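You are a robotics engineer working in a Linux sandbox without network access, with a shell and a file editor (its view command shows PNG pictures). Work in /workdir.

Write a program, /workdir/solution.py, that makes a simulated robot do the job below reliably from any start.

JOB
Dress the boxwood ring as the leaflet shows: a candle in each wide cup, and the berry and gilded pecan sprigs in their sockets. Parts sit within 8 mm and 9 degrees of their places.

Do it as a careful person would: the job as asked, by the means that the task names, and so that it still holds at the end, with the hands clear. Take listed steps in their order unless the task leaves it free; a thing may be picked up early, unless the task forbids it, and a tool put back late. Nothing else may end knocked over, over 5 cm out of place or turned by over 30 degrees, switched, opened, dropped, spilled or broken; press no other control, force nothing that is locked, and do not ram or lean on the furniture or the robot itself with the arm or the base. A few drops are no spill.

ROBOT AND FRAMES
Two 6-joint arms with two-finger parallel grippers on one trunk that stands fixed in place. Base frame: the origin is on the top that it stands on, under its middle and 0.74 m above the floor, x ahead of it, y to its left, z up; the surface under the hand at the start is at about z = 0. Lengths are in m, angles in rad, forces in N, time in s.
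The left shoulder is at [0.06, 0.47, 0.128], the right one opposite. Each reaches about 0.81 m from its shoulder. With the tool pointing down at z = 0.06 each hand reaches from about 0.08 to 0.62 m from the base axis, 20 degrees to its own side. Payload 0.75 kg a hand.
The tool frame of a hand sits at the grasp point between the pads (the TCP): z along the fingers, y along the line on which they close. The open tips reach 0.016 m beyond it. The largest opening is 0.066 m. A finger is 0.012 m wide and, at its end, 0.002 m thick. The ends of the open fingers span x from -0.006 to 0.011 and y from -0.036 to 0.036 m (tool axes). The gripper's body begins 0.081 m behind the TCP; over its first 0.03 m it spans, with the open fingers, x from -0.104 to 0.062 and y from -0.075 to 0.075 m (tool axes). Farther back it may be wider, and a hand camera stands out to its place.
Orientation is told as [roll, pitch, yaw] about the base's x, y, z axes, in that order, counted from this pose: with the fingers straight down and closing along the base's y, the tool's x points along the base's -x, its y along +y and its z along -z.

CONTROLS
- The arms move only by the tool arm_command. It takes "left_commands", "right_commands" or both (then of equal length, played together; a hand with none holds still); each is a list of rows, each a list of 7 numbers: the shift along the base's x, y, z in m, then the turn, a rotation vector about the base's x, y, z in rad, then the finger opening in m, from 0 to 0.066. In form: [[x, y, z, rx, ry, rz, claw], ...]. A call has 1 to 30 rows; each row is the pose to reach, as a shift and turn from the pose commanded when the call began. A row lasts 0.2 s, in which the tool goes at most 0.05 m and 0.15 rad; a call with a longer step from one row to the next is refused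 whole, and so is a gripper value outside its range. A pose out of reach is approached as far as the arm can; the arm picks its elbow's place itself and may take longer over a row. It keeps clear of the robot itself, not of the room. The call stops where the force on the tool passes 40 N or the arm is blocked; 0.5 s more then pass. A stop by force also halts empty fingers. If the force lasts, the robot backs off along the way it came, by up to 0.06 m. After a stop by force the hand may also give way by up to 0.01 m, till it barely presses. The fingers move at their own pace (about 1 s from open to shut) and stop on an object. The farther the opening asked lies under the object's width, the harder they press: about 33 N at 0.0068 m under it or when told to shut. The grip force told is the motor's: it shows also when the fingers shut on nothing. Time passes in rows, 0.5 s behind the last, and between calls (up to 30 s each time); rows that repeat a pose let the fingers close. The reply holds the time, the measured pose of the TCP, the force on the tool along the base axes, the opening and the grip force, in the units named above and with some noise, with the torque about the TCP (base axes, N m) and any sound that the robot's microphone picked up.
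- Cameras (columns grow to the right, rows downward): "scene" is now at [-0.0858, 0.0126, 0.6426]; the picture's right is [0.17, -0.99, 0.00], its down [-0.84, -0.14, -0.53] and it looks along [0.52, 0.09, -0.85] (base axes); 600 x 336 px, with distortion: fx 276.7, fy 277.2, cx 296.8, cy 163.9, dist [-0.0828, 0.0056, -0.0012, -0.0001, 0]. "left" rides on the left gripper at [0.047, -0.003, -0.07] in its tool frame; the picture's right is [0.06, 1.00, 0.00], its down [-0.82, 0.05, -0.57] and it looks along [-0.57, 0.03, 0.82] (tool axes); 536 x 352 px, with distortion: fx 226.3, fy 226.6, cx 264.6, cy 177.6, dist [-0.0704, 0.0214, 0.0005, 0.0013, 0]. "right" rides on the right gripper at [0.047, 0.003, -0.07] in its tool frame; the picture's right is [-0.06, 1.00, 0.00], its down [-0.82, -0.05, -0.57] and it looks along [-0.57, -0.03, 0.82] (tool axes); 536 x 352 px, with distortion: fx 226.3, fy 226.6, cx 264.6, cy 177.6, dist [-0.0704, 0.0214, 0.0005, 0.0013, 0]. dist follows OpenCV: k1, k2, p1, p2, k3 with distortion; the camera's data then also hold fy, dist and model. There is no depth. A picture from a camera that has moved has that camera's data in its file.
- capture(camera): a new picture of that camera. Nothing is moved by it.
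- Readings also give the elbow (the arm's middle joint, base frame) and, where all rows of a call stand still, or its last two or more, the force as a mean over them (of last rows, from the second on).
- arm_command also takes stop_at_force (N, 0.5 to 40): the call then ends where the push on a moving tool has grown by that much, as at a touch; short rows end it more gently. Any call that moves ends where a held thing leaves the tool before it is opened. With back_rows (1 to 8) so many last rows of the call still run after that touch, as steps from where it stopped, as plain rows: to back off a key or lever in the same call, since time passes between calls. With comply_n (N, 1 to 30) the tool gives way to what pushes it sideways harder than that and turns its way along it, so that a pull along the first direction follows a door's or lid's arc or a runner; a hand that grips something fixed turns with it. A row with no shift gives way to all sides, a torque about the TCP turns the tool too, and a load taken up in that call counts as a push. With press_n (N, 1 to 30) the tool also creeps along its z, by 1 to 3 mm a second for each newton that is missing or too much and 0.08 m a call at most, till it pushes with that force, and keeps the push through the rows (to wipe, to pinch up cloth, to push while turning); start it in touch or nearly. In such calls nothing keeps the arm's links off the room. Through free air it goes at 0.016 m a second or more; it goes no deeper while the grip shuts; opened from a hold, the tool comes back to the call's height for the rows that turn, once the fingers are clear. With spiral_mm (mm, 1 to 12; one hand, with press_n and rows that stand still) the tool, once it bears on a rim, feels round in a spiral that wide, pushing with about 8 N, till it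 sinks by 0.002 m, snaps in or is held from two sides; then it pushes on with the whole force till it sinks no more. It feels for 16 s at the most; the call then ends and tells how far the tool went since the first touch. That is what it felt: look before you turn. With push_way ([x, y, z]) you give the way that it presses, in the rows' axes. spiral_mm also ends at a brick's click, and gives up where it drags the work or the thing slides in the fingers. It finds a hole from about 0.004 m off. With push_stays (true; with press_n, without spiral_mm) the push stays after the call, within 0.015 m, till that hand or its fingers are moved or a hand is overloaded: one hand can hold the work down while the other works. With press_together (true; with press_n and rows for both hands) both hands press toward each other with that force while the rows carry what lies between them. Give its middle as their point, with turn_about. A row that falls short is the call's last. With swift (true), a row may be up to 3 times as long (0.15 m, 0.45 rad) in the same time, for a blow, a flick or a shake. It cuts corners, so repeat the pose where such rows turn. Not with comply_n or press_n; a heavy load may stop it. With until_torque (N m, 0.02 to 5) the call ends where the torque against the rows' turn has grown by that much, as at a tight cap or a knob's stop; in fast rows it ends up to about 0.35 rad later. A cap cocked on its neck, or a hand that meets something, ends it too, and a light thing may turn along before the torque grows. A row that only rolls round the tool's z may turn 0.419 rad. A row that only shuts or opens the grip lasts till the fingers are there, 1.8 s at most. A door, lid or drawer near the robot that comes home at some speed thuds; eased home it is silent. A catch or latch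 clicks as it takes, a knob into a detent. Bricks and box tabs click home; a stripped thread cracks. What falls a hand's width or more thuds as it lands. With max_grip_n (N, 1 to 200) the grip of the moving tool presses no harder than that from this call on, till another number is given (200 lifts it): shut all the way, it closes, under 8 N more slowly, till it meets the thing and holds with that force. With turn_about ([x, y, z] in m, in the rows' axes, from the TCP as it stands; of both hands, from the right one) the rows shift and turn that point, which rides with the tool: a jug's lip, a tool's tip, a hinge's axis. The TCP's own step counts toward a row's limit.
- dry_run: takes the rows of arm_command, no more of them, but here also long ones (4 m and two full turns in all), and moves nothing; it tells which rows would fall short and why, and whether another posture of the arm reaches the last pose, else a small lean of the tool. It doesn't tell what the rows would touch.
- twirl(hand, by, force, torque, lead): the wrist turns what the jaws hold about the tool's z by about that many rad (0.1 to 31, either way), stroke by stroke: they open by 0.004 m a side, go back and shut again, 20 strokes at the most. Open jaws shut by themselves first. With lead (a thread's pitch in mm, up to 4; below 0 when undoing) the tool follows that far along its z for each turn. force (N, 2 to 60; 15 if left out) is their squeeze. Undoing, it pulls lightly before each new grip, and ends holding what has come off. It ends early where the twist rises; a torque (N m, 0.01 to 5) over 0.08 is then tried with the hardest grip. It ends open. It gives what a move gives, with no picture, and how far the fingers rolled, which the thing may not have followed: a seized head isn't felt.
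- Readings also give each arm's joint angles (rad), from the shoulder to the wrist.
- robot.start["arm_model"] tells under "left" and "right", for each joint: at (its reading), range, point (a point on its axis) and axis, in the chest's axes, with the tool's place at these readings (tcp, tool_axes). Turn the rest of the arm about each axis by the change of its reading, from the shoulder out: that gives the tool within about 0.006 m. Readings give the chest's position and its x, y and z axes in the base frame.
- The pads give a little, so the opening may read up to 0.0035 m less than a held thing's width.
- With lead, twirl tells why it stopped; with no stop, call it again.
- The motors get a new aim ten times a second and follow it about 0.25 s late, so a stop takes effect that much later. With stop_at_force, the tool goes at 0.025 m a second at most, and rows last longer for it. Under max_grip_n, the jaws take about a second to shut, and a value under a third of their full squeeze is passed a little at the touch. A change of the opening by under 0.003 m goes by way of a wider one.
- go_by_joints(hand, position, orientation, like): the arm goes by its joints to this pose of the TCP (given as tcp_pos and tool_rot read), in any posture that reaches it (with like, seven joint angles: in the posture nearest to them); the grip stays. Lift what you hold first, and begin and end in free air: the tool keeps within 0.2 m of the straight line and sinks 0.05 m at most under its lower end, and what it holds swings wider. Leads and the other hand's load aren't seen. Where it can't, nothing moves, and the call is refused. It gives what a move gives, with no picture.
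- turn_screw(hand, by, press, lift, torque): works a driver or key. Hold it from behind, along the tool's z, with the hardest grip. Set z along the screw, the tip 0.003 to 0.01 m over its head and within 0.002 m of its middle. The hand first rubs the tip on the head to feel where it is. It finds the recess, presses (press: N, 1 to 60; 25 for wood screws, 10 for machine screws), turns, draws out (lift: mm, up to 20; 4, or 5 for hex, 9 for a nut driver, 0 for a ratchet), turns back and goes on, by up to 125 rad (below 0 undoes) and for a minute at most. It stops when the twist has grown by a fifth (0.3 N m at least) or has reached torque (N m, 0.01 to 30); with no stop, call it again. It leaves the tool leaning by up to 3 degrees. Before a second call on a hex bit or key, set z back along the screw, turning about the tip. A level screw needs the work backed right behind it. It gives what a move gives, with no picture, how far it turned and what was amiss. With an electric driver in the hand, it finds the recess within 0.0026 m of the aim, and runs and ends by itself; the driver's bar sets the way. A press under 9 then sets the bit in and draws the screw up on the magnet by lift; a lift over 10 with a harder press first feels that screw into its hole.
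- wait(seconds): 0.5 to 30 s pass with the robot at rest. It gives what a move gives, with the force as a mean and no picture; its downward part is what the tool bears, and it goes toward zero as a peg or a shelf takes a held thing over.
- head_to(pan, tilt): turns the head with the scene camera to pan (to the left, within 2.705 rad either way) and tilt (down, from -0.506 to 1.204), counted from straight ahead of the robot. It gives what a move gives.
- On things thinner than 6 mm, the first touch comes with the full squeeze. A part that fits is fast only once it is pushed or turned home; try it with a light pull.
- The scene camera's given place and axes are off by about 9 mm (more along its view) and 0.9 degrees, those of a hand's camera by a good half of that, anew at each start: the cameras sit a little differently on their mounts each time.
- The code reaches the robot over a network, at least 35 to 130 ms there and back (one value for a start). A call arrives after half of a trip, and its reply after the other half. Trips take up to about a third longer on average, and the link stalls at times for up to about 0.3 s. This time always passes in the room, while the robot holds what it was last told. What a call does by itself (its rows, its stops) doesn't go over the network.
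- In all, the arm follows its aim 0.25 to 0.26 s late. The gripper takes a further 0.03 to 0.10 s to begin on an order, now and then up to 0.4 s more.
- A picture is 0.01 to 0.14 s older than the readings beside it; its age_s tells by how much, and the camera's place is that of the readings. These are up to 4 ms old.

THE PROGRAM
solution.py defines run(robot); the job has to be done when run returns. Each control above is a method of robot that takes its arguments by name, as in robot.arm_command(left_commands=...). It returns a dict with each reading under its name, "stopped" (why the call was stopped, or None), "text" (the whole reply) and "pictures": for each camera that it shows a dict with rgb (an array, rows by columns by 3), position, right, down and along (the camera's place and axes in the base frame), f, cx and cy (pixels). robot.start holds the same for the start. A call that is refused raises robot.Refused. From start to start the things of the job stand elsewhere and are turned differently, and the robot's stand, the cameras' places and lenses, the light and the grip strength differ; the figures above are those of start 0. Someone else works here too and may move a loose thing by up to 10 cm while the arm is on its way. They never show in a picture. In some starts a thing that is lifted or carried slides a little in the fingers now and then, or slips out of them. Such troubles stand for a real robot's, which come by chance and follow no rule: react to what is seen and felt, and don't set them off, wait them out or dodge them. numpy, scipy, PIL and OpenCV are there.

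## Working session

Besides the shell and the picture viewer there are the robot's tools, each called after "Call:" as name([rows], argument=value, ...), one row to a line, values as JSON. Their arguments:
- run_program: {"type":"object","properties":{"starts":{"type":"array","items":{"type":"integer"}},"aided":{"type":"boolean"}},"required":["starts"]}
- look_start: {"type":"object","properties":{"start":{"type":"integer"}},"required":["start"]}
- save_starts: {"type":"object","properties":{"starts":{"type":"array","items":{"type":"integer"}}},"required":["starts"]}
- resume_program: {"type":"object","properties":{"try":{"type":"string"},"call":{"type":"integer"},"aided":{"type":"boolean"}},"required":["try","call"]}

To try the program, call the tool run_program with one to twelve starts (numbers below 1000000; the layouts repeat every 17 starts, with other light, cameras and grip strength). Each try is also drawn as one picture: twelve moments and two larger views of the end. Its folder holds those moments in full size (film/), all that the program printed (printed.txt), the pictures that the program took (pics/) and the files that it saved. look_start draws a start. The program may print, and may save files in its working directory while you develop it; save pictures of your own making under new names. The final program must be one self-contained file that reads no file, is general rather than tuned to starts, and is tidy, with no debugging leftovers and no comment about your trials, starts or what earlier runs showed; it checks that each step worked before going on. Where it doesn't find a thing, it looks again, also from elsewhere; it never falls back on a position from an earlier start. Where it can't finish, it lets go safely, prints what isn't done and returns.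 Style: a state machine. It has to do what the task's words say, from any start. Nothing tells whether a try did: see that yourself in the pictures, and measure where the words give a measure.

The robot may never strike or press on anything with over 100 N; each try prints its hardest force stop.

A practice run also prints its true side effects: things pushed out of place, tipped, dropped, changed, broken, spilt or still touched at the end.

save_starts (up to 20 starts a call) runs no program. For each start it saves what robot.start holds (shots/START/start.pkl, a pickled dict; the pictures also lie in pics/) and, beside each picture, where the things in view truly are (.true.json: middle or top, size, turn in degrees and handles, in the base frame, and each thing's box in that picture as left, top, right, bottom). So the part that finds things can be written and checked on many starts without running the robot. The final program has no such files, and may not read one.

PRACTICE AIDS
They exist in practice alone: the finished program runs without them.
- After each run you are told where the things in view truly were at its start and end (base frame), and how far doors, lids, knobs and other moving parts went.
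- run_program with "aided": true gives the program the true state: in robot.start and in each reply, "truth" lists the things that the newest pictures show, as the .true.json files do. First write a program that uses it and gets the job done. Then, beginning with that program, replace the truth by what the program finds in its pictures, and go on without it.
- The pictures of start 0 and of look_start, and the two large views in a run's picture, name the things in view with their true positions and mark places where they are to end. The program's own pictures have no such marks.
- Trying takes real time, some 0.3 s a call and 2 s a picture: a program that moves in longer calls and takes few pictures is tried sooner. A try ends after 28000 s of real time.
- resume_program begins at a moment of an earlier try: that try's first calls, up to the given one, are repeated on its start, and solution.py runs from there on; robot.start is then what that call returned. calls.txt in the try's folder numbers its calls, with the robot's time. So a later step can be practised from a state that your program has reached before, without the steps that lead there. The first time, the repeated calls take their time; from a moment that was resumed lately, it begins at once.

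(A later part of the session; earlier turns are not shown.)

View /workdir/dev/endsheet0.png

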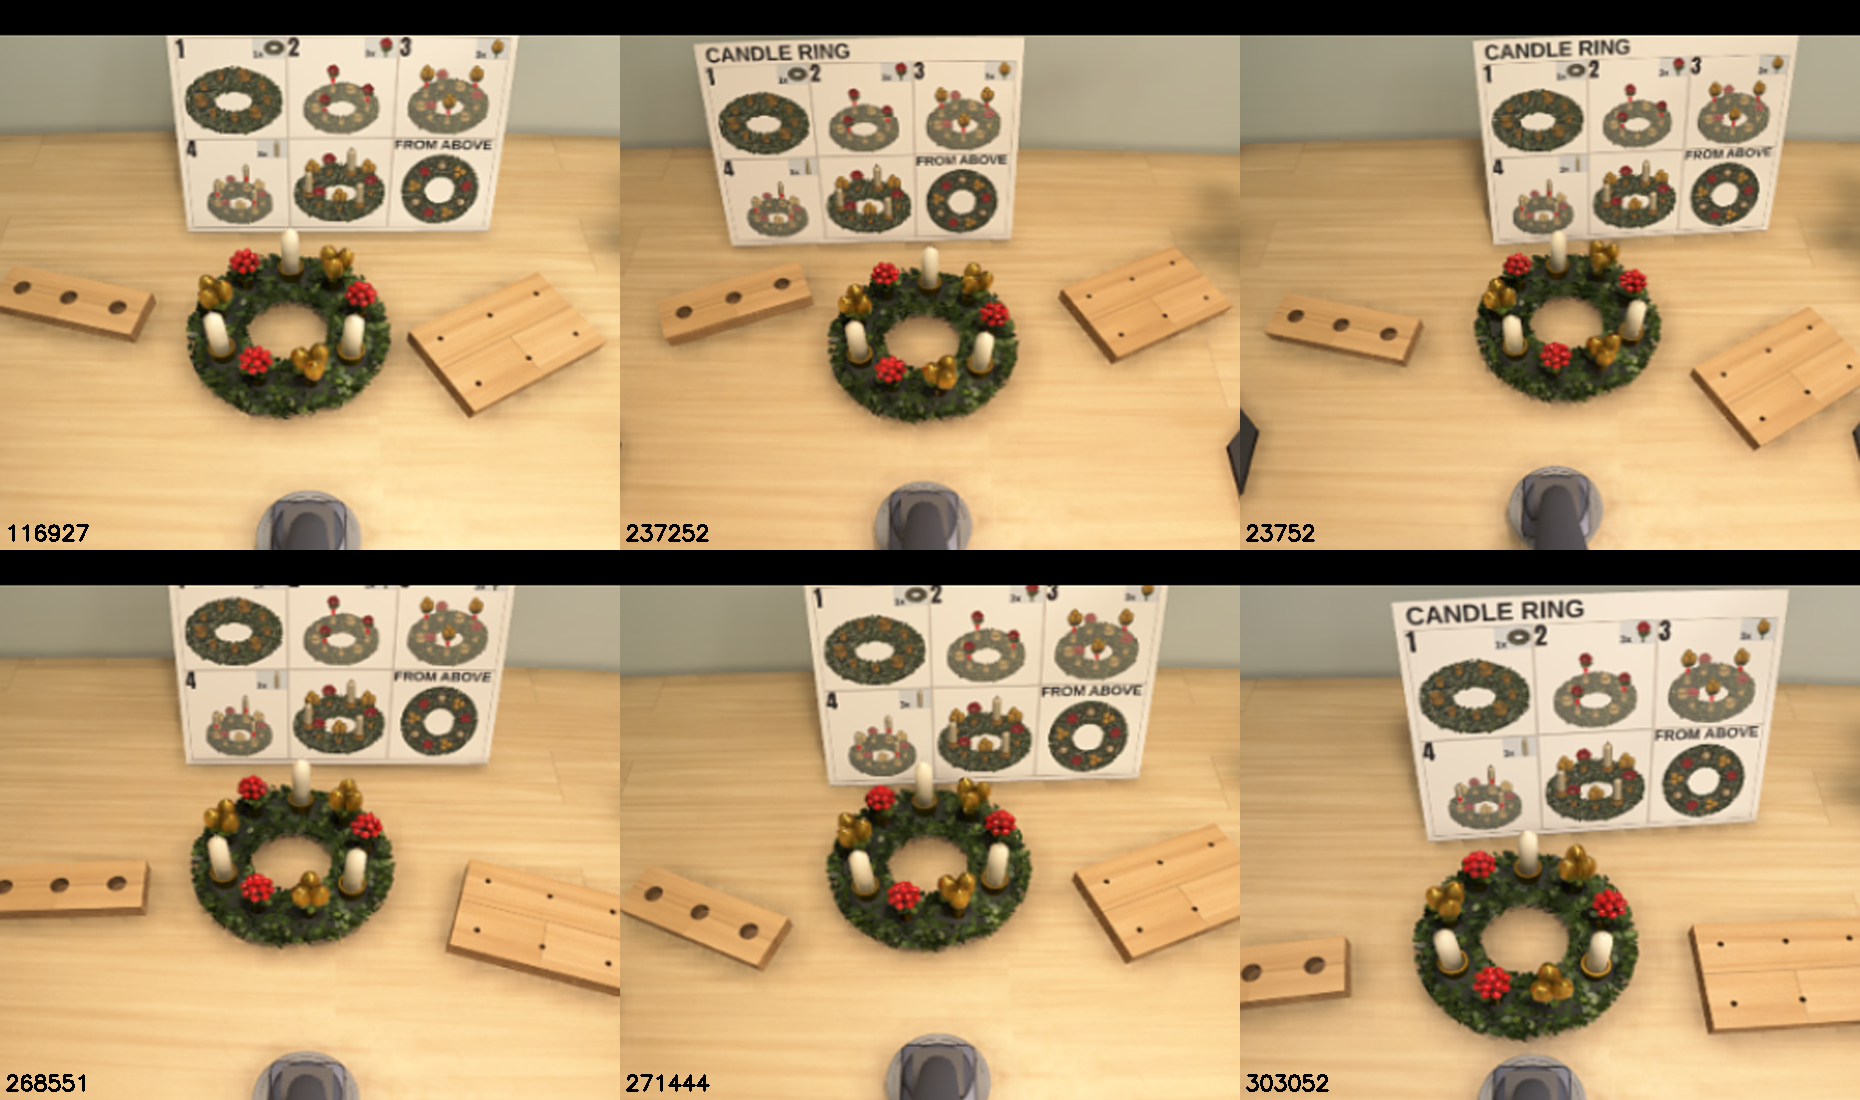

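View /workdir/dev/endsheet1.png

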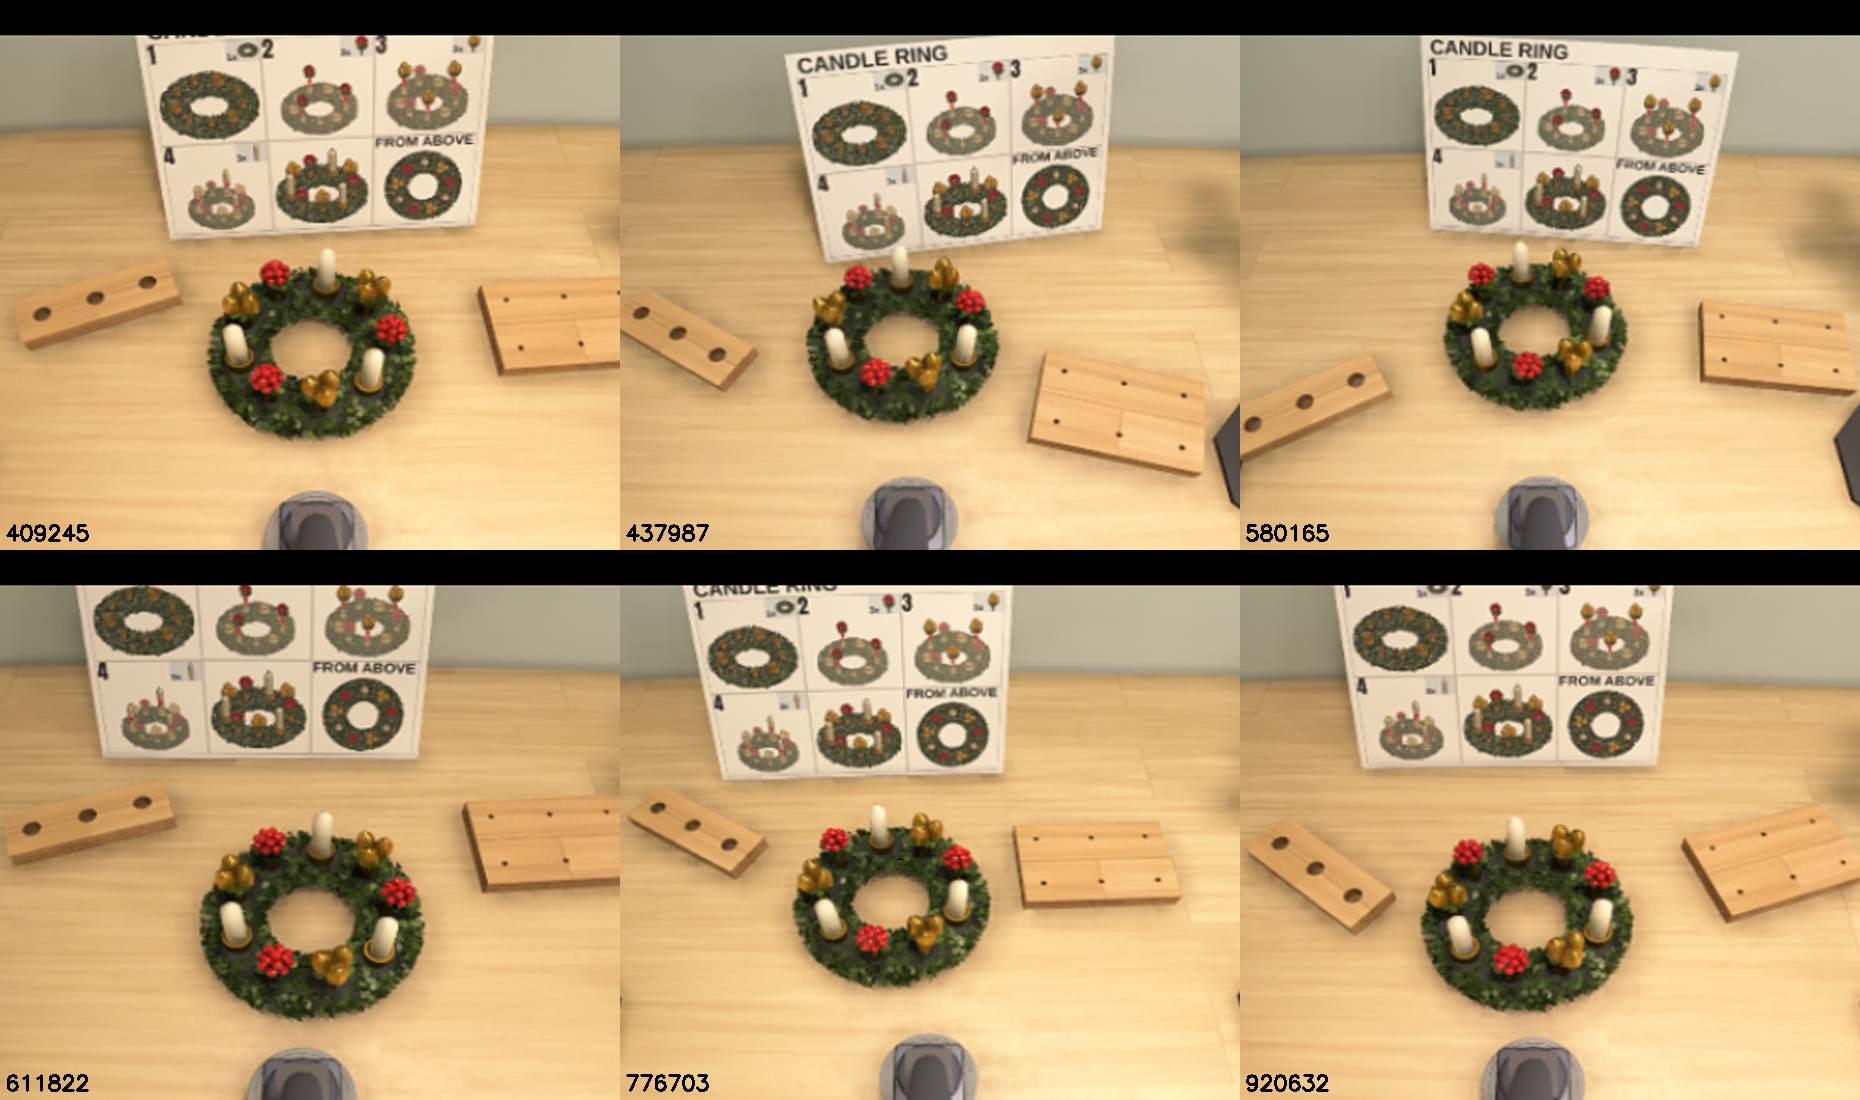

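View /workdir/dev/endsheet2.png

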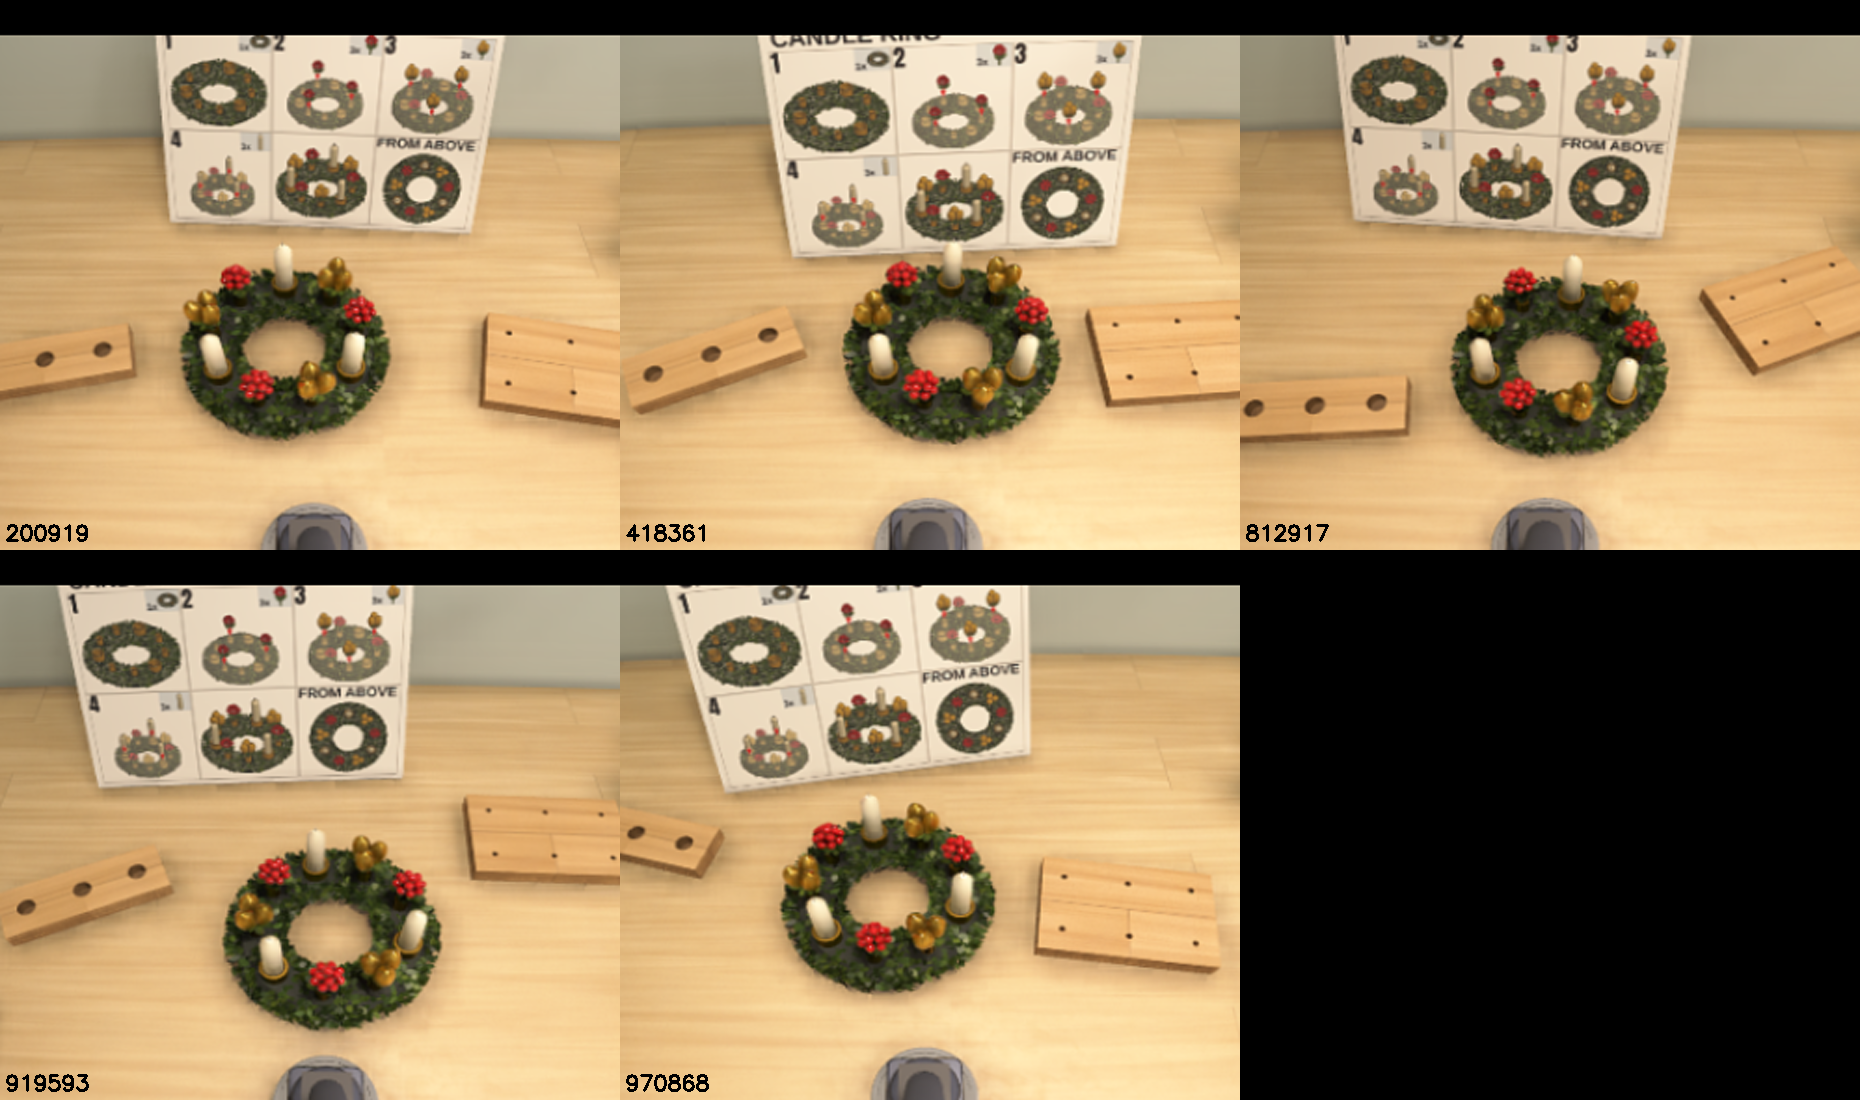

